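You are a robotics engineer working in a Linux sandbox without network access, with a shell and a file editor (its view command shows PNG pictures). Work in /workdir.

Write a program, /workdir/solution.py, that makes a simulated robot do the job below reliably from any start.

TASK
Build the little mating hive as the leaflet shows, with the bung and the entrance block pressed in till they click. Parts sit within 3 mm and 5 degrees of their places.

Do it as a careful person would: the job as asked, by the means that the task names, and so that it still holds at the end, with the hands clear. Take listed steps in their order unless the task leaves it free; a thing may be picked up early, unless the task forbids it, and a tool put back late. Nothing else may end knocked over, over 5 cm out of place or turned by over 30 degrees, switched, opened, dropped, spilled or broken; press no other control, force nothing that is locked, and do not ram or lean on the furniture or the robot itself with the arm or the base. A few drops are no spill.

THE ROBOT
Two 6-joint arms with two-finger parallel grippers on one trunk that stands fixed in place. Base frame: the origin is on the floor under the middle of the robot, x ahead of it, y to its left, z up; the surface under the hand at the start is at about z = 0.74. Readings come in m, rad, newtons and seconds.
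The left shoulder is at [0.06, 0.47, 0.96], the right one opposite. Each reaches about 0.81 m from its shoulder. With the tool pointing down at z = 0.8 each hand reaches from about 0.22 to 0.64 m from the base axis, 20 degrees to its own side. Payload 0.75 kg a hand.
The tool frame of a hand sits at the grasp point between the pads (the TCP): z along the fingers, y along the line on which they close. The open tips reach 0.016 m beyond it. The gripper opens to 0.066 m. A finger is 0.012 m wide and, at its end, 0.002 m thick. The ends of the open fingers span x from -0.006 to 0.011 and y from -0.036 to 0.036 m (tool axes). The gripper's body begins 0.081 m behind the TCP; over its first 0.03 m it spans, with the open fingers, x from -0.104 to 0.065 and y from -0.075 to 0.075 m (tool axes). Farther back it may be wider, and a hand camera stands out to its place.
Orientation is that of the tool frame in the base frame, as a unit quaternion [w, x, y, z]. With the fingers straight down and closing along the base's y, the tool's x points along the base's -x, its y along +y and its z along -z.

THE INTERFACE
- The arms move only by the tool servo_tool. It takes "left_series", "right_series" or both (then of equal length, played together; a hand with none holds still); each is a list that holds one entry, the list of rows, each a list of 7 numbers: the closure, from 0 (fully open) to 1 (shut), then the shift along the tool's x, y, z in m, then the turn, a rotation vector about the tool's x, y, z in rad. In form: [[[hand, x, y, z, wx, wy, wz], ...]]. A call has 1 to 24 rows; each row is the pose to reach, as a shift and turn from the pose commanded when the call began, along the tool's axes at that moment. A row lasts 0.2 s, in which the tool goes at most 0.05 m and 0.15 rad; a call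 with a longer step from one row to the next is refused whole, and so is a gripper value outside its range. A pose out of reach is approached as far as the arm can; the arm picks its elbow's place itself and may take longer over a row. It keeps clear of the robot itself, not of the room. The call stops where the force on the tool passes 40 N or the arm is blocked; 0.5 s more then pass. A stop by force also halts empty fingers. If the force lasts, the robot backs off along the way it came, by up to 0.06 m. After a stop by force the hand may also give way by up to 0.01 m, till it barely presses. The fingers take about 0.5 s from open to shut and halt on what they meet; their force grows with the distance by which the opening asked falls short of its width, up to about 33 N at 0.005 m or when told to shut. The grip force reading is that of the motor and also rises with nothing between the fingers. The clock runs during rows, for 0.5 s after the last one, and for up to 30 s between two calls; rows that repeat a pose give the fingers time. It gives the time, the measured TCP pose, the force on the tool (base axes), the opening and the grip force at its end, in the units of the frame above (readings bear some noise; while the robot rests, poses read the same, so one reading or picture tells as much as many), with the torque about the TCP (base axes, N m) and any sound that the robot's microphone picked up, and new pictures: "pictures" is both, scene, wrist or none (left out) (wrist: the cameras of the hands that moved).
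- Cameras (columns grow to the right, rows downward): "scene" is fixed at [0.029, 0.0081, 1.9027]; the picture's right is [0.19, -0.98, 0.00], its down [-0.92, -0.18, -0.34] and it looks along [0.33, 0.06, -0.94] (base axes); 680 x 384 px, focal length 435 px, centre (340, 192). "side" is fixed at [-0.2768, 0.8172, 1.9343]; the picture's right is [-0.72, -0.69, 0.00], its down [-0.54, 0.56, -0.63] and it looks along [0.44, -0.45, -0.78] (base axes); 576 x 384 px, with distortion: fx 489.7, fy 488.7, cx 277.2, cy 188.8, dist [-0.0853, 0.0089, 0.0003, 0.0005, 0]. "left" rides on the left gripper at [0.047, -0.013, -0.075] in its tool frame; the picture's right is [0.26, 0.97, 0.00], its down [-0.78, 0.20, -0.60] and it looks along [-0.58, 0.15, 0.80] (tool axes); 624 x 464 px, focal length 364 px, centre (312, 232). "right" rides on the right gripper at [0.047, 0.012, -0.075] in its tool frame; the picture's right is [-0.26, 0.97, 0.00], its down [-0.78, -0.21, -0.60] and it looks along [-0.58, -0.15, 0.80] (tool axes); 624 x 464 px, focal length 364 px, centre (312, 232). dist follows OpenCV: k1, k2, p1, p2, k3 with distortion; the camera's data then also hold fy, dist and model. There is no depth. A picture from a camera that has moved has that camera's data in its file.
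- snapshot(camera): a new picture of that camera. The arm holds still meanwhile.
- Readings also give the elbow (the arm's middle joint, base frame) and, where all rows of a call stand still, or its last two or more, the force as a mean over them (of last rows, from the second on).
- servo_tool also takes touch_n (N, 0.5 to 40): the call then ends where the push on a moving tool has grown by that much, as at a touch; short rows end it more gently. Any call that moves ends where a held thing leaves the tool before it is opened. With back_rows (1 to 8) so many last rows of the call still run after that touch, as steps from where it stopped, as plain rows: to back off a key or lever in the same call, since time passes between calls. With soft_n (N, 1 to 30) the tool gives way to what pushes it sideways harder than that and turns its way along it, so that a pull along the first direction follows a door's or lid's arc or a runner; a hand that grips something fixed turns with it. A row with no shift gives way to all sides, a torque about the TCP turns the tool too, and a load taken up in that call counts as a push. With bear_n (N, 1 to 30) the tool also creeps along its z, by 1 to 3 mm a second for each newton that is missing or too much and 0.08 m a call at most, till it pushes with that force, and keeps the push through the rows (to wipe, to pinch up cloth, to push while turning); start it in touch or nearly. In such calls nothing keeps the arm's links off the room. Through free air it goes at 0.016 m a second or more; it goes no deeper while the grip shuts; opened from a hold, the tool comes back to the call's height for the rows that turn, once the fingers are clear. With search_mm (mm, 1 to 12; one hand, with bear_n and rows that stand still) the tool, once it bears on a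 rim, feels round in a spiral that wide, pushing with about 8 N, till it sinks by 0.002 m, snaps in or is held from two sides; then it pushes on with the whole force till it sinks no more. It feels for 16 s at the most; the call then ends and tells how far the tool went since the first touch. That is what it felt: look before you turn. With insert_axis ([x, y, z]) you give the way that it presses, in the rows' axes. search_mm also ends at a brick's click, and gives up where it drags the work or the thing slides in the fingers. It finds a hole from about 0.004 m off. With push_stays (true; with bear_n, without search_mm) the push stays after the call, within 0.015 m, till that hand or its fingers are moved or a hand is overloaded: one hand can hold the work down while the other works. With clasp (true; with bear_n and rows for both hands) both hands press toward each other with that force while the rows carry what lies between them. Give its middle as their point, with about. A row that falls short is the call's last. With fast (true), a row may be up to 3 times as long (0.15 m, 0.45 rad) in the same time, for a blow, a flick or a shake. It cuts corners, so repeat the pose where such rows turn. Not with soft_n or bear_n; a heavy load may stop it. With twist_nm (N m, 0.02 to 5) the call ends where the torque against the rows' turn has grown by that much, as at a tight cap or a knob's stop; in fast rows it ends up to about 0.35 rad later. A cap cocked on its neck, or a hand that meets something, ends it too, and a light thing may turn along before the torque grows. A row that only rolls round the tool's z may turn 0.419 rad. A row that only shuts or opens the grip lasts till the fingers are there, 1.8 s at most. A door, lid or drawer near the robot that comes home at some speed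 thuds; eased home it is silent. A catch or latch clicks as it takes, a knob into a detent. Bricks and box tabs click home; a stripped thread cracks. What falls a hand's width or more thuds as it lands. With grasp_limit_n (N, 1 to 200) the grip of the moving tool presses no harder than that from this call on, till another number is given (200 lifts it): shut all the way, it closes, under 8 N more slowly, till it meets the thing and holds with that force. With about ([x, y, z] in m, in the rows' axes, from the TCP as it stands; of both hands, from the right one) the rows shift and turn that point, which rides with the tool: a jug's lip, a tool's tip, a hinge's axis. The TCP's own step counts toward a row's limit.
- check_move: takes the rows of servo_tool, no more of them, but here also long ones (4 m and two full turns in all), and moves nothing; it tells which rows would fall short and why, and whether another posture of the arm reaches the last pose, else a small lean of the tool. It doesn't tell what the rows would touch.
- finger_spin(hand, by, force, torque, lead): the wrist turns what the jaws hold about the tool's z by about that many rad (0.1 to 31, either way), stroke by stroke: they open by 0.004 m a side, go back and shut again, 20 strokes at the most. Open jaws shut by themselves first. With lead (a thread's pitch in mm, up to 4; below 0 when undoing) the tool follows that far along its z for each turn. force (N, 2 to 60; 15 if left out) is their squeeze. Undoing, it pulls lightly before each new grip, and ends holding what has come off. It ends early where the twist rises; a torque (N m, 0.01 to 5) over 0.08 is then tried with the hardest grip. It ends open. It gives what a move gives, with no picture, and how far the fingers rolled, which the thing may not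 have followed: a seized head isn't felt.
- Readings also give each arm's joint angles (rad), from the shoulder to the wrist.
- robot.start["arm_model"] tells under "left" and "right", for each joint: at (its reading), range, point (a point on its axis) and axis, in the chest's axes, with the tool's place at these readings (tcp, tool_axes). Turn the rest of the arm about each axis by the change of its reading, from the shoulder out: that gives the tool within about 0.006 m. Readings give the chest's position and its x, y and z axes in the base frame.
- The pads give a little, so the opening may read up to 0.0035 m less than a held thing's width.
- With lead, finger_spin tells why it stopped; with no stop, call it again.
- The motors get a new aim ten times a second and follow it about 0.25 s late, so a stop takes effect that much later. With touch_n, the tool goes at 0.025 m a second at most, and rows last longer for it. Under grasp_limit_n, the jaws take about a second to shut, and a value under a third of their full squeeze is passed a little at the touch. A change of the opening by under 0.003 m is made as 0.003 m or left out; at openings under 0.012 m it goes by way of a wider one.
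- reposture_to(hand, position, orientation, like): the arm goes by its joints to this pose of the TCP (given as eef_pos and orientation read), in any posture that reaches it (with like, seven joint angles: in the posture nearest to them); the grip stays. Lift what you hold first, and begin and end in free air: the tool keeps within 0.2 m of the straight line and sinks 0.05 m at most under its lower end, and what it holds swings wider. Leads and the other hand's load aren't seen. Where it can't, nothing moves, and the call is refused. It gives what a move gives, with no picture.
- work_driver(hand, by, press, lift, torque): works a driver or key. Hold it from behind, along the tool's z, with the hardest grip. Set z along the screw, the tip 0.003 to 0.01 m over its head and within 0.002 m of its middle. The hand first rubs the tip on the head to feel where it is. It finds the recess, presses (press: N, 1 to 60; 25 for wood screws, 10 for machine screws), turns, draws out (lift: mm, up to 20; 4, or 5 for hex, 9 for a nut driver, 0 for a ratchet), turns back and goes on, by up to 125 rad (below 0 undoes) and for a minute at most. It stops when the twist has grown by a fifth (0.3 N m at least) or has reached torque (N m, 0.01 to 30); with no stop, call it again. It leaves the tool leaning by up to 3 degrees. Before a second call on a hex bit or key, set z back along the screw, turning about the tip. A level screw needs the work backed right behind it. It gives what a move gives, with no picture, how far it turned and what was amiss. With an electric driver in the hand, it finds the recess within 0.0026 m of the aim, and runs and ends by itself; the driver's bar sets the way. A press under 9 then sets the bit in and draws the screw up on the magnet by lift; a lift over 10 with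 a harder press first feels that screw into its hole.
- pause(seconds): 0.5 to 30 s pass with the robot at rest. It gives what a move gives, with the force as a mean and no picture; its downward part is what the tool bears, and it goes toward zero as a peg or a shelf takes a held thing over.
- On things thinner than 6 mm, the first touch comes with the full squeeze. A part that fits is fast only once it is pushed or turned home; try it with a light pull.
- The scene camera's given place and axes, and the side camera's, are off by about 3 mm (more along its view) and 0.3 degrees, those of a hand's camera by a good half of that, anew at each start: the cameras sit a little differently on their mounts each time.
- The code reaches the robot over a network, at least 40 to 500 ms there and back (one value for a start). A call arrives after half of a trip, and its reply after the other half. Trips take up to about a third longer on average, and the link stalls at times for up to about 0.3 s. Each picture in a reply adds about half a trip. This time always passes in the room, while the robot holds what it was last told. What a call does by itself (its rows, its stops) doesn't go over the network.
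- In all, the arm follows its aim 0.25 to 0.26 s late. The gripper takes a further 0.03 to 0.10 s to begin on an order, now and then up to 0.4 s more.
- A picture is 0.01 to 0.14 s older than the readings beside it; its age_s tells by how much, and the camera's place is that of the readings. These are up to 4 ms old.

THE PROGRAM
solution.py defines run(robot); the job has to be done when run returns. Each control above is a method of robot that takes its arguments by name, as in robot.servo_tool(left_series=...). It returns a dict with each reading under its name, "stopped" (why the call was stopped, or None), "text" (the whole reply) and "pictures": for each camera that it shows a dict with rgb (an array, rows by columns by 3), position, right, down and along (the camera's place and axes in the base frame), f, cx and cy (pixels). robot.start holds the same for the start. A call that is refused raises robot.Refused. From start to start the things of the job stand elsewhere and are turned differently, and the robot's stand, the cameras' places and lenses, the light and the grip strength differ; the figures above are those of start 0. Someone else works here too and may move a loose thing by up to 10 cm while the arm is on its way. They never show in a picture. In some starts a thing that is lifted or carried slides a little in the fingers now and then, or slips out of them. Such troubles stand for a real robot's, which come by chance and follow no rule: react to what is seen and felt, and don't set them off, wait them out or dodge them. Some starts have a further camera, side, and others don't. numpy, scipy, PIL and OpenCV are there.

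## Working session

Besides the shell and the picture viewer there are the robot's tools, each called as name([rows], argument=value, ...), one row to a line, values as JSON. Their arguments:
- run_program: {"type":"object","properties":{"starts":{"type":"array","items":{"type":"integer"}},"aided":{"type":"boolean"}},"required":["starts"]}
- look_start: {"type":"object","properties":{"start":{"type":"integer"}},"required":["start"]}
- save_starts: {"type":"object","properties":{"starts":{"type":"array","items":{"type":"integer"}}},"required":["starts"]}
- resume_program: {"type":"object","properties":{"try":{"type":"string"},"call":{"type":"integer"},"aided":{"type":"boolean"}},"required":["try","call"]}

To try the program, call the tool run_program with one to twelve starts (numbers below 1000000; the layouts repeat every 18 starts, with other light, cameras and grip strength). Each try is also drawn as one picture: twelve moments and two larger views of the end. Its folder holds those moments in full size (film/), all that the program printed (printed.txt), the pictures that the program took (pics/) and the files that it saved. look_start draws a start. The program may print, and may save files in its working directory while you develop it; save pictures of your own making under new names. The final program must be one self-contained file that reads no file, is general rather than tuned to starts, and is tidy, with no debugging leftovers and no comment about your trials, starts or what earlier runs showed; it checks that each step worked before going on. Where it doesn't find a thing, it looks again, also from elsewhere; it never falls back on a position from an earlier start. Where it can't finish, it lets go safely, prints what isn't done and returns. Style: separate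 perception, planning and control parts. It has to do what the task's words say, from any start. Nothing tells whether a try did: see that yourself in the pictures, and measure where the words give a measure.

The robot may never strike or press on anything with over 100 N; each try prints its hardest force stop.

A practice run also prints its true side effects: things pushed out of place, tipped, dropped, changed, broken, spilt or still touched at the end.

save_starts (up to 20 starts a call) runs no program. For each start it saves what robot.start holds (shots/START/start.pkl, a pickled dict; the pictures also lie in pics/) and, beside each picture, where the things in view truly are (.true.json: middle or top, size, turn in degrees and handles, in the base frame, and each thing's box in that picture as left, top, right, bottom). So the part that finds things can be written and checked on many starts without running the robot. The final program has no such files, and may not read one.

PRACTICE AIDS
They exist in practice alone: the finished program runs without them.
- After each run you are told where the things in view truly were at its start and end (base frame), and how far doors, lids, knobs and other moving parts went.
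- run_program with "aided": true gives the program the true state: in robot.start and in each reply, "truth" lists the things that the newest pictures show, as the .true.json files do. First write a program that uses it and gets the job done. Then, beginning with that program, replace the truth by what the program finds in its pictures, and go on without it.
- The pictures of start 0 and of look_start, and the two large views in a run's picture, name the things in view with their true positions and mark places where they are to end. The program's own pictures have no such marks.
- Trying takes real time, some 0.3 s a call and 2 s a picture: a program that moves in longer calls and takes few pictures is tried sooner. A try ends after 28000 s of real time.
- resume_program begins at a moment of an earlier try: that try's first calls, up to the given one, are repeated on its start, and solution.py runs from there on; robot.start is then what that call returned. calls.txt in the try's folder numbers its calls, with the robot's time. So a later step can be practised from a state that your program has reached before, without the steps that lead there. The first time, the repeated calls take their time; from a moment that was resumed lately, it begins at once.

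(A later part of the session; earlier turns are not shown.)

run_program(starts=[31,25,3,12,10,11,14,16,17])

```text
start 31: the program ran to its end; ended at 1522 s after 1056 calls; force stops 0; side effects: none; picture: runs/026_start31/film.png
truly, at the start (base frame, m): hive floor middle [0.584, 0.067, 0.81], turned -11.0 degrees; blue back wall middle [0.672, 0.333, 0.798], turned -100.0 degrees; white end wall middle [0.577, 0.418, 0.798], turned -100.0 degrees; white end wall middle [0.554, 0.284, 0.798], turned -100.0 degrees; yellow front wall middle [0.624, 0.341, 0.798], turned -100.0 degrees; green feeder middle [0.529, -0.126, 0.788], turned 68.0 degrees; white queen excluder middle [0.41, -0.429, 0.801], turned -84.0 degrees; small comb frame middle [0.39, -0.242, 0.805], turned -84.0 degrees; small comb frame middle [0.395, -0.289, 0.805], turned -84.0 degrees; small comb frame middle [0.4, -0.336, 0.805], turned -84.0 degrees; small comb frame middle [0.405, -0.383, 0.805], turned -84.0 degrees; crown board middle [0.404, 0.319, 0.751], turned -86.0 degrees; red hive roof middle [0.667, -0.36, 0.763], turned 82.0 degrees; red entrance block middle [0.369, 0.077, 0.748], turned -81.0 degrees; feed hole bung middle [0.409, -0.117, 0.751], turned 103.0 degrees; comb holder middle [0.4, -0.336, 0.788], turned -84.0 degrees
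truly, at the end (base frame, m): hive floor middle [0.42, 0.155, 0.81], turned -180.0 degrees; blue back wall middle [0.421, 0.085, 0.806], turned -180.0 degrees; white end wall middle [0.526, 0.141, 0.806], turned 90.0 degrees; white end wall middle [0.314, 0.14, 0.806], turned -90.0 degrees; yellow front wall middle [0.42, 0.196, 0.806], turned -180.0 degrees; green feeder middle [0.344, 0.14, 0.804], turned -180.0 degrees; white queen excluder middle [0.373, 0.14, 0.805], turned -180.0 degrees; small comb frame middle [0.399, 0.141, 0.809], turned 1.0 degrees; small comb frame middle [0.432, 0.141, 0.809], turned 1.0 degrees; small comb frame middle [0.466, 0.141, 0.809], turned -180.0 degrees; small comb frame middle [0.498, 0.141, 0.809], turned -180.0 degrees; crown board middle [0.421, 0.141, 0.867], turned -179.0 degrees; red hive roof middle [0.42, 0.141, 0.885], turned -180.0 degrees; red entrance block middle [0.42, 0.208, 0.764], turned -180.0 degrees; feed hole bung middle [0.342, 0.14, 0.868], turned 29.0 degrees; comb holder middle [0.401, -0.339, 0.788], turned -83.0 degrees
the bung is not under the hand.
the right wall does not go in.
The hive is built.

start 25: the program ran to its end; ended at 1350 s after 890 calls; force stops 0; side effects: none; picture: runs/026_start25/film.png
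truly, at the start (base frame, m): hive floor middle [0.525, 0.044, 0.81], turned -118.0 degrees; blue back wall middle [0.697, 0.345, 0.798], turned -98.0 degrees; white end wall middle [0.6, 0.428, 0.798], turned -98.0 degrees; white end wall middle [0.581, 0.293, 0.798], turned -98.0 degrees; yellow front wall middle [0.65, 0.352, 0.798], turned -98.0 degrees; green feeder middle [0.299, -0.026, 0.788], turned -3.0 degrees; white queen excluder middle [0.346, -0.368, 0.801], turned -93.0 degrees; small comb frame middle [0.354, -0.18, 0.805], turned -93.0 degrees; small comb frame middle [0.352, -0.227, 0.805], turned -93.0 degrees; small comb frame middle [0.35, -0.274, 0.805], turned -93.0 degrees; small comb frame middle [0.348, -0.321, 0.805], turned -93.0 degrees; crown board middle [0.416, 0.425, 0.751], turned -98.0 degrees; red hive roof middle [0.575, -0.274, 0.763], turned -85.0 degrees; red entrance block middle [0.451, 0.257, 0.748], turned -58.0 degrees; feed hole bung middle [0.31, 0.059, 0.751], turned -109.0 degrees; comb holder middle [0.35, -0.274, 0.788], turned -93.0 degrees
truly, at the end (base frame, m): hive floor middle [0.39, 0.18, 0.81], turned -163.0 degrees; blue back wall middle [0.41, 0.112, 0.806], turned -163.0 degrees; white end wall middle [0.496, 0.197, 0.806], turned 107.0 degrees; white end wall middle [0.292, 0.136, 0.806], turned -73.0 degrees; yellow front wall middle [0.378, 0.218, 0.806], turned -163.0 degrees; green feeder middle [0.32, 0.143, 0.804], turned -163.0 degrees; white queen excluder middle [0.349, 0.151, 0.805], turned -163.0 degrees; small comb frame middle [0.374, 0.159, 0.809], turned -163.0 degrees; small comb frame middle [0.406, 0.169, 0.809], turned 17.0 degrees; small comb frame middle [0.436, 0.178,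 0.809], turned 17.0 degrees; small comb frame middle [0.468, 0.188, 0.809], turned 17.0 degrees; crown board middle [0.394, 0.166, 0.867], turned -163.0 degrees; red hive roof middle [0.394, 0.165, 0.885], turned 17.0 degrees; feed hole bung middle [0.319, 0.144, 0.868], turned 49.0 degrees
the block is not in its place.
the block is not seen.
the bung is not in its place.
The hive is built.

start 3: the program ran to its end; ended at 1717 s after 903 calls; force stops 0; side effects: none; picture: runs/026_start3/film.png
truly, at the start (base frame, m): hive floor middle [0.539, 0.174, 0.81], turned -94.0 degrees; blue back wall middle [0.667, 0.486, 0.798], turned -95.0 degrees; white end wall middle [0.566, 0.563, 0.798], turned -95.0 degrees; white end wall middle [0.553, 0.428, 0.798], turned -95.0 degrees; yellow front wall middle [0.619, 0.49, 0.798], turned -95.0 degrees; green feeder middle [0.359, 0.157, 0.788], turned 62.0 degrees; white queen excluder middle [0.376, -0.232, 0.801], turned -96.0 degrees; small comb frame middle [0.396, -0.046, 0.805], turned -96.0 degrees; small comb frame middle [0.391, -0.092, 0.805], turned -96.0 degrees; small comb frame middle [0.386, -0.139, 0.805], turned -96.0 degrees; small comb frame middle [0.381, -0.186, 0.805], turned -96.0 degrees; crown board middle [0.381, 0.481, 0.751], turned -109.0 degrees; red hive roof middle [0.603, -0.111, 0.763], turned 92.0 degrees; red entrance block middle [0.301, 0.237, 0.748], turned -78.0 degrees; feed hole bung middle [0.385, 0.296, 0.751], turned 75.0 degrees; comb holder middle [0.386, -0.139, 0.788], turned -96.0 degrees
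truly, at the end (base frame, m): hive floor middle [0.402, 0.206, 0.81], turned -163.0 degrees; blue back wall middle [0.422, 0.138, 0.806], turned -163.0 degrees; white end wall middle [0.508, 0.223, 0.806], turned 108.0 degrees; white end wall middle [0.304, 0.159, 0.806], turned -73.0 degrees; yellow front wall middle [0.389, 0.244, 0.806], turned -163.0 degrees; green feeder middle [0.332, 0.167, 0.804], turned 18.0 degrees; white queen excluder middle [0.362, 0.176, 0.805], turned -163.0 degrees; small comb frame middle [0.386, 0.184, 0.809], turned -163.0 degrees; small comb frame middle [0.417, 0.194, 0.809], turned 18.0 degrees; small comb frame middle [0.449, 0.204, 0.809], turned 17.0 degrees; small comb frame middle [0.48, 0.214, 0.809], turned 17.0 degrees; crown board middle [0.406, 0.192, 0.867], turned -163.0 degrees; red hive roof middle [0.407, 0.192, 0.885], turned -162.0 degrees; red entrance block middle [0.386, 0.255, 0.764], turned -163.0 degrees; feed hole bung middle [0.332, 0.169, 0.868], turned -105.0 degrees
the floor is not under the hand.
the block is not in its place.
the bung is not in its place.
The hive is built.

start 12: the program ran to its end; ended at 947 s after 362 calls; force stops 0; side effects: none; picture: runs/026_start12/film.png
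truly, at the start (base frame, m): hive floor middle [0.487, 0.097, 0.81], turned -76.0 degrees; blue back wall middle [0.491, 0.47, 0.798], turned -89.0 degrees; white end wall middle [0.382, 0.536, 0.798], turned -89.0 degrees; white end wall middle [0.384, 0.4, 0.798], turned -89.0 degrees; yellow front wall middle [0.443, 0.469, 0.798], turned -89.0 degrees; green feeder middle [0.25, -0.048, 0.788], turned -12.0 degrees; white queen excluder middle [0.255, -0.327, 0.801], turned -91.0 degrees; small comb frame middle [0.259, -0.139, 0.805], turned -91.0 degrees; small comb frame middle [0.258, -0.186, 0.805], turned -91.0 degrees; small comb frame middle [0.257, -0.233, 0.805], turned -91.0 degrees; small comb frame middle [0.256, -0.28, 0.805], turned -91.0 degrees; crown board middle [0.265, 0.419, 0.751], turned -80.0 degrees; red hive roof middle [0.471, -0.211, 0.763], turned -86.0 degrees; red entrance block middle [0.319, 0.246, 0.748], turned -88.0 degrees; feed hole bung middle [0.313, 0.1, 0.751], turned -97.0 degrees; comb holder middle [0.257, -0.233, 0.788], turned -91.0 degrees
truly, at the end (base frame, m): hive floor middle [0.475, 0.176, 0.81], turned -76.0 degrees; blue back wall middle [0.491, 0.47, 0.798], turned -89.0 degrees; white end wall middle [0.382, 0.536, 0.798], turned -89.0 degrees; white end wall middle [0.384, 0.4, 0.798], turned -89.0 degrees; yellow front wall middle [0.443, 0.469, 0.798], turned -89.0 degrees; green feeder middle [0.343, -0.066, 0.776], turned 3.0 degrees; white queen excluder middle [0.255, -0.327, 0.801], turned -91.0 degrees; small comb frame middle [0.259, -0.139, 0.805], turned -91.0 degrees; small comb frame middle [0.258, -0.186, 0.805], turned -91.0 degrees; small comb frame middle [0.257, -0.233, 0.805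], turned -91.0 degrees; small comb frame middle [0.256, -0.28, 0.805], turned -91.0 degrees; crown board middle [0.265, 0.419, 0.751], turned -80.0 degrees; red hive roof middle [0.471, -0.211, 0.763], turned -86.0 degrees; red entrance block middle [0.319, 0.246, 0.748], turned -88.0 degrees; feed hole bung middle [0.313, 0.1, 0.751], turned -97.0 degrees; board holder middle [0.439, 0.469, 0.751], turned -89.0 degrees
stopped in row 6 (left hand): the held thing left the tool; the commanded pose is now the measured one.
the feeder cannot be found.
the feeder cannot be found.
the feeder cannot be found.
the feeder cannot be found.
the feeder cannot be found.
Stopping: it has been tried often enough.
Not done: back wall, left wall, right wall, front wall, block, feeder, excluder, frame 1, frame 2, frame 3, frame 4, crown, bung, roof.

start 10: the program ran to its end; ended at 1193 s after 799 calls; force stops 0; side effects: none; picture: runs/026_start10/film.png
truly, at the start (base frame, m): hive floor middle [0.534, 0.01, 0.81], turned -114.0 degrees; blue back wall middle [0.589, 0.34, 0.798], turned -79.0 degrees; white end wall middle [0.469, 0.385, 0.798], turned -79.0 degrees; white end wall middle [0.496, 0.252, 0.798], turned -79.0 degrees; yellow front wall middle [0.542, 0.33, 0.798], turned -79.0 degrees; green feeder middle [0.257, -0.049, 0.788], turned -6.0 degrees; white queen excluder middle [0.332, -0.392, 0.801], turned -90.0 degrees; small comb frame middle [0.333, -0.204, 0.805], turned -90.0 degrees; small comb frame middle [0.333, -0.251, 0.805], turned -90.0 degrees; small comb frame middle [0.333, -0.298, 0.805], turned -90.0 degrees; small comb frame middle [0.332, -0.345, 0.805], turned -90.0 degrees; crown board middle [0.328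, 0.355, 0.751], turned -76.0 degrees; red hive roof middle [0.547, -0.323, 0.763], turned 104.0 degrees; red entrance block middle [0.282, 0.139, 0.748], turned -62.0 degrees; feed hole bung middle [0.358, -0.102, 0.751], turned 42.0 degrees; comb holder middle [0.333, -0.298, 0.788], turned -90.0 degrees
truly, at the end (base frame, m): hive floor middle [0.335, 0.121, 0.81], turned 179.0 degrees; blue back wall middle [0.334, 0.05, 0.806], turned 179.0 degrees; white end wall middle [0.441, 0.105, 0.806], turned -91.0 degrees; white end wall middle [0.228, 0.107, 0.806], turned -90.0 degrees; yellow front wall middle [0.336, 0.161, 0.806], turned 179.0 degrees; green feeder middle [0.257, 0.107, 0.804], turned -1.0 degrees; white queen excluder middle [0.288, 0.106, 0.805], turned 179.0 degrees; small comb frame middle [0.314, 0.105, 0.809], turned -1.0 degrees; small comb frame middle [0.346, 0.105, 0.809], turned -1.0 degrees; small comb frame middle [0.38, 0.104, 0.809], turned -1.0 degrees; small comb frame middle [0.413, 0.104, 0.809], turned 180.0 degrees; crown board middle [0.334, 0.106, 0.867], turned 179.0 degrees; red hive roof middle [0.334, 0.106, 0.885], turned 179.0 degrees; red entrance block middle [0.336, 0.173, 0.764], turned 179.0 degrees; feed hole bung middle [0.256, 0.107, 0.868], turned -76.0 degrees; comb holder middle [0.332, -0.298, 0.788], turned -90.0 degrees
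the block has moved.
The hive is built.

start 11: the program ran to its end; ended at 1268 s after 812 calls; force stops 0; side effects: none; picture: runs/026_start11/film.png
truly, at the start (base frame, m): hive floor middle [0.497, 0.069, 0.81], turned 80.0 degrees; blue back wall middle [0.552, 0.459, 0.798], turned -85.0 degrees; white end wall middle [0.439, 0.518, 0.798], turned -85.0 degrees; white end wall middle [0.451, 0.382, 0.798], turned -85.0 degrees; yellow front wall middle [0.505, 0.455, 0.798], turned -85.0 degrees; green feeder middle [0.299, 0.055, 0.788], turned 73.0 degrees; white queen excluder middle [0.289, -0.354, 0.801], turned -96.0 degrees; small comb frame middle [0.31, -0.167, 0.805], turned -96.0 degrees; small comb frame middle [0.305, -0.214, 0.805], turned -96.0 degrees; small comb frame middle [0.3, -0.26, 0.805], turned -96.0 degrees; small comb frame middle [0.294, -0.307, 0.805], turned -96.0 degrees; crown board middle [0.317, 0.404, 0.751], turned -87.0 degrees; red hive roof middle [0.492, -0.301, 0.763], turned 84.0 degrees; red entrance block middle [0.276, 0.223, 0.748], turned -91.0 degrees; feed hole bung middle [0.296, 0.161, 0.751], turned 16.0 degrees; comb holder middle [0.3, -0.26, 0.788], turned -96.0 degrees
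truly, at the end (base frame, m): hive floor middle [0.335, 0.17, 0.81], turned 179.0 degrees; blue back wall middle [0.334, 0.099, 0.806], turned 179.0 degrees; white end wall middle [0.442, 0.153, 0.806], turned -91.0 degrees; white end wall middle [0.228, 0.158, 0.806], turned -91.0 degrees; yellow front wall middle [0.336, 0.21, 0.806], turned 179.0 degrees; green feeder middle [0.257, 0.156, 0.804], turned 179.0 degrees; white queen excluder middle [0.288, 0.156, 0.805], turned 179.0 degrees; small comb frame middle [0.314, 0.156, 0.809], turned 179.0 degrees; small comb frame middle [0.347, 0.154, 0.809], turned 179.0 degrees; small comb frame middle [0.38, 0.153, 0.809], turned -2.0 degrees; small comb frame middle [0.413, 0.152, 0.809], turned -2.0 degrees; crown board middle [0.335, 0.155, 0.867], turned 179.0 degrees; red hive roof middle [0.335, 0.154, 0.885], turned 179.0 degrees; red entrance block middle [0.336, 0.222, 0.764], turned 179.0 degrees; feed hole bung middle [0.257, 0.157, 0.868], turned -3.0 degrees
The hive is built.

start 14: the program ran to its end; ended at 1304 s after 843 calls; force stops 0; side effects: none; picture: runs/026_start14/film.png
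truly, at the start (base frame, m): hive floor middle [0.502, 0.212, 0.81], turned 2.0 degrees; blue back wall middle [0.58, 0.465, 0.798], turned -97.0 degrees; white end wall middle [0.481, 0.545, 0.798], turned -97.0 degrees; white end wall middle [0.465, 0.41, 0.798], turned -97.0 degrees; yellow front wall middle [0.533, 0.471, 0.798], turned -97.0 degrees; green feeder middle [0.294, 0.115, 0.788], turned 178.0 degrees; white queen excluder middle [0.331, -0.288, 0.801], turned -81.0 degrees; small comb frame middle [0.303, -0.102, 0.805], turned -81.0 degrees; small comb frame middle [0.31, -0.149, 0.805], turned -81.0 degrees; small comb frame middle [0.317, -0.195, 0.805], turned -81.0 degrees; small comb frame middle [0.324, -0.242, 0.805], turned -81.0 degrees; crown board middle [0.341, 0.479, 0.751], turned -94.0 degrees; red hive roof middle [0.543, -0.175, 0.763], turned -114.0 degrees; red entrance block middle [0.335, 0.232, 0.748], turned -104.0 degrees; feed hole bung middle [0.287, 0.32, 0.751], turned -15.0 degrees; comb holder middle [0.317, -0.195, 0.788], turned -81.0 degrees
truly, at the end (base frame, m): hive floor middle [0.375, 0.202, 0.81], turned -162.0 degrees; blue back wall middle [0.397, 0.134, 0.806], turned -162.0 degrees; white end wall middle [0.48, 0.221, 0.806], turned -72.0 degrees; white end wall middle [0.278, 0.155, 0.806], turned -72.0 degrees; yellow front wall middle [0.363, 0.24, 0.806], turned -162.0 degrees; white queen excluder middle [0.336, 0.172, 0.805], turned -162.0 degrees; small comb frame middle [0.36, 0.181, 0.809], turned -162.0 degrees; small comb frame middle [0.392, 0.191, 0.809], turned -162.0 degrees; small comb frame middle [0.423, 0.201, 0.809], turned 18.0 degrees; small comb frame middle [0.454, 0.211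, 0.809], turned 18.0 degrees; crown board middle [0.379, 0.188, 0.867], turned -162.0 degrees; red hive roof middle [0.381, 0.187, 0.885], turned 18.0 degrees; red entrance block middle [0.359, 0.251, 0.764], turned -162.0 degrees; feed hole bung middle [0.304, 0.164, 0.867], turned 143.0 degrees
The hive is built.

start 16: the program ran to its end; ended at 1267 s after 789 calls; force stops 0; side effects: nuc floor is still touched; picture: runs/026_start16/film.png
truly, at the start (base frame, m): hive floor middle [0.524, 0.05, 0.81], turned -172.0 degrees; blue back wall middle [0.635, 0.332, 0.798], turned -90.0 degrees; white end wall middle [0.527, 0.4, 0.798], turned -90.0 degrees; white end wall middle [0.527, 0.264, 0.798], turned -90.0 degrees; yellow front wall middle [0.587, 0.332, 0.798], turned -90.0 degrees; green feeder middle [0.349, -0.155, 0.788], turned -92.0 degrees; white queen excluder middle [0.322, -0.416, 0.801], turned -81.0 degrees; small comb frame middle [0.294, -0.23, 0.805], turned -81.0 degrees; small comb frame middle [0.301, -0.276, 0.805], turned -81.0 degrees; small comb frame middle [0.308, -0.323, 0.805], turned -81.0 degrees; small comb frame middle [0.315, -0.369, 0.805], turned -81.0 degrees; crown board middle [0.368, 0.327, 0.751], turned -66.0 degrees; red hive roof middle [0.567, -0.334, 0.763], turned 14.0 degrees; red entrance block middle [0.303, 0.114, 0.748], turned -98.0 degrees; feed hole bung middle [0.348, 0.009, 0.751], turned -104.0 degrees; comb holder middle [0.308, -0.323, 0.788], turned -81.0 degrees
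truly, at the end (base frame, m): hive floor middle [0.316, 0.187, 0.81], turned 161.0 degrees; blue back wall middle [0.292, 0.119, 0.806], turned 161.0 degrees; white end wall middle [0.411, 0.137, 0.806], turned -109.0 degrees; white end wall middle [0.21, 0.208, 0.806], turned -109.0 degrees; yellow front wall middle [0.329, 0.224, 0.806], turned 161.0 degrees; green feeder middle [0.279, -0.006, 0.788], turned 150.0 degrees; white queen excluder middle [0.322, -0.416, 0.801], turned -81.0 degrees; small comb frame middle [0.294, -0.23, 0.805], turned -81.0 degrees; small comb frame middle [0.301, -0.276, 0.805], turned -81.0 degrees; small comb frame middle [0.308, -0.323, 0.805], turned -81.0 degrees; small comb frame middle [0.315, -0.369, 0.805], turned -81.0 degrees; crown board middle [0.365, 0.435, 0.751], turned -61.0 degrees; red hive roof middle [0.567, -0.334, 0.763], turned 14.0 degrees; red entrance block middle [0.333, 0.235, 0.764], turned 161.0 degrees; feed hole bung middle [0.462, 0.534, 0.751], turned -164.0 degrees; comb holder middle [0.308, -0.323, 0.788], turned -81.0 degrees
the block is not in its place.
no clear way for the arm.
the hive is not seen.
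the hive is not seen.
the feeder does not go in.
the feeder does not go in.
the feeder does not go in.
Stopping: it has been tried often enough.
Not done: feeder, excluder, frame 1, frame 2, frame 3, frame 4, crown, bung, roof.

start 17: the program ran to its end; ended at 896 s after 470 calls; force stops 5, the hardest at 52 N; side effects: none; picture: runs/026_start17/film.png
truly, at the start (base frame, m): hive floor middle [0.482, 0.053, 0.81], turned 77.0 degrees; blue back wall middle [0.609, 0.364, 0.798], turned -78.0 degrees; white end wall middle [0.489, 0.408, 0.798], turned -78.0 degrees; white end wall middle [0.517, 0.275, 0.798], turned -78.0 degrees; yellow front wall middle [0.562, 0.354, 0.798], turned -78.0 degrees; green feeder middle [0.298, -0.11, 0.788], turned -26.0 degrees; white queen excluder middle [0.297, -0.391, 0.801], turned -89.0 degrees; small comb frame middle [0.293, -0.203, 0.805], turned -89.0 degrees; small comb frame middle [0.294, -0.25, 0.805], turned -89.0 degrees; small comb frame middle [0.295, -0.297, 0.805], turned -89.0 degrees; small comb frame middle [0.296, -0.344, 0.805], turned -89.0 degrees; crown board middle [0.329, 0.439, 0.751], turned -70.0 degrees; red hive roof middle [0.522, -0.398, 0.763], turned 104.0 degrees; red entrance block middle [0.325, 0.206, 0.748], turned -99.0 degrees; feed hole bung middle [0.29, 0.073, 0.751], turned 150.0 degrees; comb holder middle [0.295, -0.297, 0.788], turned -89.0 degrees
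truly, at the end (base frame, m): hive floor middle [0.334, 0.157, 0.81], turned -178.0 degrees; blue back wall middle [0.336, 0.087, 0.806], turned -178.0 degrees; white end wall middle [0.441, 0.146, 0.806], turned -88.0 degrees; white end wall middle [0.343, -0.001, 0.79], turned 177.0 degrees; yellow front wall middle [0.561, 0.354, 0.798], turned -78.0 degrees; green feeder middle [0.298, -0.11, 0.788], turned -26.0 degrees; white queen excluder middle [0.297, -0.391, 0.801], turned -89.0 degrees; small comb frame middle [0.293, -0.203, 0.805], turned -89.0 degrees; small comb frame middle [0.294, -0.25, 0.805], turned -89.0 degrees; small comb frame middle [0.295, -0.297, 0.805], turned -89.0 degrees; small comb frame middle [0.296, -0.344, 0.805], turned -89.0 degrees; crown board middle [0.329, 0.439, 0.751], turned -70.0 degrees; red hive roof middle [0.522, -0.398, 0.763], turned 104.0 degrees; red entrance block middle [0.444, 0.525, 0.748], turned 150.0 degrees; feed hole bung middle [0.541, 0.545, 0.751], turned 103.0 degrees; comb holder middle [0.295, -0.297, 0.788], turned -89.0 degrees
stopped in row 1 (left hand): the held thing left the tool; the commanded pose is now the measured one.
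stopped in row 14 (left hand): the force on the tool passed its limit at 52 N (the readings are from after the stop); the commanded pose is now the measured one.
a move has fallen short.
stopped in row 8 (left hand): the force on the tool passed its limit at 40 N (the readings are from after the stop); the commanded pose is now the measured one.
stopped in row 8 (left hand): the force on the tool passed its limit at 40 N (the readings are from after the stop); the commanded pose is now the measured one.
stopped in row 9 (left hand): the force on the tool passed its limit at 40 N (the readings are from after the stop); the commanded pose is now the measured one.
stopped in row 7 (left hand): the force on the tool passed its limit at 40 N (the readings are from after the stop); the commanded pose is now the measured one.
Stopping: it has been tried often enough.
Not done: right wall, front wall, block, feeder, excluder, frame 1, frame 2, frame 3, frame 4, crown, bung, roof.
```

```bash
cd /workdir; wc -l dev/src/*.py; ls runs | tail -30
```

```text
   104 dev/src/10_geometry.py
   247 dev/src/20_models.py
   439 dev/src/30_perception.py
   123 dev/src/35_survey.py
   133 dev/src/40_planning.py
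   385 dev/src/45_plans.py
   197 dev/src/50_control.py
   213 dev/src/60_lookout.py
   151 dev/src/62_handling.py
   299 dev/src/64_fitting.py
   166 dev/src/66_job.py
  2457 total
018_start1
019_start1
020_start1
021_start1
022_start1
023_start0
023_start4
024_start23
024_start25
024_start26
024_start27
024_start31
024_start33
025_start12
025_start2
025_start25
025_start26
025_start3
025_start31
025_start33
025_start6
026_start10
026_start11
026_start12
026_start14
026_start16
026_start17
026_start25
026_start3
026_start31
```

```bash
cd /workdir; cat dev/sm.sh; cat dev/hooks.py; cat dev/mk.sh; cat dev/build.sh
```

```text
#!/bin/bash
# usage: sm.sh RUN [START] : short summary of logs
for d in /workdir/runs/$(printf %03d $1)_start${2:-*}; do echo "== $(basename $d) offers $(grep -c ' offer ' $d/log.txt) FAILs $(grep -c ' FAIL' $d/log.txt)"; grep -E "TROUBLE|!!|CRASH|END|STATION|Error" $d/log.txt | grep -v "\['heard: snap'\]" | cut -c1-${W:-190} | sed 's/  */ /g' | head -${N:-14}; done
# ---------------------------------------------------------------- dev hooks
import sys, types, pickle, io, base64, traceback, time, zlib
np.set_printoptions(suppress=True, linewidth=200, precision=1)
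_m = types.ModuleType('sol'); sys.modules['sol'] = _m
for _k, _v in list(globals().items()):
    if isinstance(_v, type) and _v.__module__ == World.__module__ and _k != 'World': _v.__module__ = 'sol'; setattr(_m, _k, _v)
World.__module__ = 'sol'; _m.World = World
D = types.SimpleNamespace(n=0, t=0, log=open('log.txt', 'w'), rec=[], job=None, depth=0, report='', quiet=False)
def log(*a): print('%d %.0fs' % (D.n, D.t), ' ' * D.depth, *a, file=D.log, flush=True)
class Spy:
    def __init__(s, robot): s.r = robot; s.start = robot.start; s.Refused = robot.Refused
    def __getattr__(s, name):
        def call(**k):
            D.n += 1
            r = getattr(s.r, name)(**k); D.t = r.get('time', D.t)
            if name != 'snapshot':
                rec = {a: b for a, b in r.items() if a not in ('pictures', 'truth', 'text')}; rec['n'] = D.n; rec['opts'] = {a: b for a, b in k.items() if 'series' not in a}
                rec['moved'] = [h for h in HANDS if h + '_series' in k]; D.rec.append(rec)
                extra = [l for l in r['text'].split('\n') if not l.startswith(('time', 'left_', 'right_', 'chest', 'truth'))]
                extra = [l for l in extra if l.strip() and 'joints allow' not in l]
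                if r['stopped'] or extra: log('!!', extra, *[(h, r[h + '_eef_pos'], r[h + '_ft_force'], r[h + '_width']) for h in rec['moved'] if r['stopped']])
            return r
        return call
_play = Rig.play
def play(s, aims, **o):
    try: _play(s, aims, **o)
    finally:
        for h, a in s.arms.items(): D.rec[-1][h + '_aim'] = a.aim.copy(); D.rec[-1][h + '_q'] = a.hand.q.copy(); D.rec[-1][h + '_side'] = a.side.copy(); D.rec[-1][h + '_lag'] = a.lag.copy()
Rig.play = play
def overlay(w, pic, things):
    im = np.clip(pic.rgb * 1.2, 0, 255).astype('u1'); C = w.camera(pic)
    for t in things:
        m, h, o = w.outline(t, pic, w.x)
        for a, b in zip(pic.project(C, m - h * .6)[0], pic.project(C, m + h * .6)[0]): cv2.line(im, tuple((a * 16).astype(int)), tuple((b * 16).astype(int)), (0, 255, 255), 1, cv2.LINE_AA, 4)
    return im[..., ::-1]
_picture = Rig.picture
def picture(s, camera, data=None):
    p = _picture(s, camera, data); p.n = D.n; return p
Rig.picture = picture
_conv = World._convinces
def conv(w, things, m, needed):
    hits, weight, number, step = m.hits, m.trace.weight, m.trace.number, m.step
    D.report = f'{hits @ weight / weight.sum():.2f} chi {step @ step:.0f}/{len(step)} ' + ' '.join(f'{things[k].name[:2]}{m.share(number == k, 0):.2f}x{(number == k).sum()}' for k in np.unique(number) if (number == k).sum() > 15 or k == 0)
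    if len(m.trace.pictures) > 1: D.report += ' |' + ''.join(f' {m.share(m.trace.shot == k, 0):.2f}x{(m.trace.shot == k).sum()}' for k in range(2))
    return _conv(w, things, m, needed)
World._convinces = conv
_fit = World.fit
def fit(w, things, pictures, *a):
    D.report = 'unseen'; m = _fit(w, things, pictures, *a)
    if D.report == 'told': return m
    log(('s-' if D.quiet else '') + ('fit' if m else 'FAIL'), things[0].name, [p.n for p in pictures], D.report, '=%.0f' % m if D.quiet else '')
    D.report = 'told'
    for p in pictures:
        if not D.quiet and (m or getattr(p, 'drawn', 0) == 0):
            p.drawn = 1; cv2.imwrite('o%04d.jpg' % p.n, overlay(w, p, w.known()), [1, 85])
            if not m and p is pictures[0]: open('w%04d.pkl' % p.n, 'wb').write(dumps(w))
    return m
World.fit = fit
_search = World.search
def search(w, things, pictures, *a, **k):
    D.quiet = True
    try: m = _search(w, things, pictures, *a, **k)
    finally: D.quiet = False
    for p in pictures:
        if m: cv2.imwrite('o%04d.jpg' % p.n, overlay(w, p, w.known()), [1, 85])
    return m
World.search = search
def where(T): return '%.0f %.0f %.0f' % (*T[:2, 3] * 1e3, np.degrees(yaw_of(T))) if T is not None else None
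_detect = Lookout.detect
def detect(s, survey, thing, around=None, *a):
    r = _detect(s, survey, thing, around, *a); d = around is not None and r[1] is not None and np.linalg.norm((r[1] - around)[:2, 3]) * 1e3
    D.dets = getattr(D, 'dets', []) + ['%s %.2f %s' % (thing.name, r[0], '~%.0f/%.0f' % (d, np.degrees(wrap(yaw_of(r[1]) - yaw_of(around)))) if d and d < 15 else '@' + str(where(r[1])))]
    if not getattr(D, 'batch', 0): log('det', *D.dets); D.dets = []
    return r
Lookout.detect = detect
_glance = Lookout.glance
def glance(s):
    D.batch = 1; old = {t: s.world.pose(t) for t in s.world.lying()}
    try: _glance(s)
    finally: D.batch = 0; log('glance', ', '.join(getattr(D, 'dets', []))); D.dets = []
    for t, T in old.items():
        if not np.allclose(T, s.world.pose(t)): log('!! MOVED', t.name, where(T), '->', where(s.world.pose(t)))
Lookout.glance = glance
def traced(cls, *names):
    for name in names:
        def wrap_(f, name=name):
            def g(s, *a, **k):
                log(name, *[getattr(x, 'name', None) or x.hand.name for x in a if isinstance(x, (Thing, Arm))], *[x for x in a if isinstance(x, (str, float))]); D.depth += 1
                try: return f(s, *a, **k)
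                except Trouble as e:
                    if not getattr(e, 'told', 0): e.told = 1; log('TROUBLE in', name, e)
                    raise
                finally: D.depth -= 1
            return g
        setattr(cls, name, wrap_(getattr(cls, name)))
traced(Handling, 'pick', 'set_down', 'pass_on'); traced(Job, 'park_part', 'drag', 'build', 'recover', 'bring_floor'); traced(Lookout, 'sight', 'hunt', 'find_fallen', 'calibrate')
_close = Handling.take_hold
def take_hold(s, arm, thing, grip, *a):
    e = to_vector(inverse(grip @ PAD) @ s.world.relative(arm.hand, thing) @ PAD) * 1e3
    try: _close(s, arm, thing, grip, *a)
    finally: log('close err', e, 'lean %.0f' % np.degrees(np.arccos(-grip[2, 2])), 'pad', (grip @ PAD)[:3, 3] * 1e3, 'q', (arm.q * 100).round().astype(int), 'width %.1f' % (arm.hand.opening * 1e3))
Handling.take_hold = take_hold
_held = Handling.check_held
def check_held(s, thing, pictures):
    a = s.world.relative(thing, thing.parent); _held(s, thing, pictures); b = s.world.relative(thing, thing.parent)
    v = to_vector(inverse(PAD) @ b @ inverse(a) @ PAD) * 1e3
    if max(np.linalg.norm(v[:3]), np.linalg.norm(v[3:]) / 20) > 1: log('held moved', v, 'w %.1f' % (thing.parent.opening * 1e3))
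Handling.check_held = check_held
_look = Fitting.look
def look(s, *a, **k):
    r = _look(s, *a, **k); log('offset', s.offset() * 1e3); return r
Fitting.look = look
class Pk(pickle.Pickler):
    def persistent_id(s, o):
        if isinstance(o, Spy): return 'robot'
        if isinstance(o, Floorplan): return 'plan'
        if isinstance(o, Shape): return next(k for k, v in SHAPES.items() if v is o)
def dumps(o): b = io.BytesIO(); Pk(b).dump(o); return zlib.compress(b.getvalue())
def loads(b, robot=None):
    u = pickle.Unpickler(io.BytesIO(zlib.decompress(b))); u.persistent_load = lambda k: robot if k == 'robot' else None if k == 'plan' else SHAPES[k]; return u.load()
def checkpoint(tag):
    open('ck%04d.pkl' % D.n, 'wb').write(dumps((D.n, D.job, tag))); log('CHECKPOINT', tag)
    pickle.dump(D.rec, open('rec.pkl', 'wb'))
_build = Job.build
def build(s, thing):
    checkpoint(thing.name); _build(s, thing)
    w = s.world; log('DONE', thing.name, to_vector(inverse(PLACES[thing.name]) @ w.relative(thing, s.floor))[:3] * 1e3, 'misfit %.2f' % misfit(thing, w.relative(thing, s.floor)), 'hive', where(w.pose(s.floor)),
        *(['feeder', w.relative(w['feeder'], s.floor)[:3, 3] * 1e3] if thing.name in ('excluder', 'frame 4') else []))
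Job.build = build
_bring = Job.bring_floor
def bring(s): checkpoint('floor'); _bring(s); log('STATION', where(s.world.pose(s.floor)), '%.1f' % s.station_cost)
Job.bring_floor = bring
_recover = Job.recover
def recover(s, thoroughly): checkpoint('recover'); _recover(s, thoroughly)
Job.recover = recover
_press = PressFitting.press
def press(s, *a):
    n = len(D.rec); _press(s, *a); R = s.world.pose(s.floor)[:3, :3]
    log('press', ' | '.join('%s %s%s' % ((np.array(c['left_eef_pos']) - D.rec[n - 1]['left_eef_pos']) @ R @ s.WAY * 1e3 // .1 / 10, np.round([c['left_ft_force'] @ R @ s.WAY, c['right_ft_force'] @ R @ s.WAY]).astype(int), c.get('heard') or '') for c in D.rec[n:]))
PressFitting.press = press
traced(Fitting, 'offer', 'release'); traced(PressFitting, 'push_home'); traced(BlockFitting, 'set_brace', 'start_in')
RESUME = None
_run = run
def run(robot):
    spy = Spy(robot)
    try:
        if RESUME:
            D.n, job, tag = loads(base64.b64decode(RESUME), spy); D.job = job; job.rig.read(robot.start); job.plan = Floorplan(job.world)
            if globals().get('PATCH'): PATCH(job)
            for t in job.world.things.values():
                for k, v in vars(Thing(t.name, t.kind, t.states)).items(): vars(t).setdefault(k, v)
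            try:
                if tag == 'recover': job.recover(False)
                if not job.station_cost: job.attempt(job.bring_floor)
                for _ in range(17):
                    if job.to_do() and job.to_do()[0].name != STOP: job.attempt(job.build, job.to_do()[0])
            except Trouble as e: print('Stopping', e)
            job.finish()
        else:
            init = Job.__init__
            def grab(s, r): init(s, r); D.job = s
            Job.__init__ = grab; _run(spy)
    except Exception: log('CRASH', traceback.format_exc()); print(D.n, traceback.format_exc()[-400:])
    log('END cpu %.0f' % time.process_time(), [t.name for t in D.job.to_do()]); checkpoint('end')
STOP = None
#!/bin/bash
# usage: dev/mk.sh [runs/X/ckNNNN.pkl [STOP name]]  -> solution.py with hooks
cd /workdir; dev/build.sh dev/hooks.py
if [ -n "$1" ]; then echo "RESUME = '$(base64 -w0 $1)'" >> solution.py; fi
if [ -n "$2" ]; then echo "STOP = '$2'" >> solution.py; fi
python -m py_compile solution.py
#!/bin/bash
# usage: dev/build.sh [extra dev files...]  -> solution.py ; dev/sol.py is always the bare program
cd /workdir; cat dev/src/*.py > dev/sol.py; cat dev/sol.py "$@" > solution.py
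```

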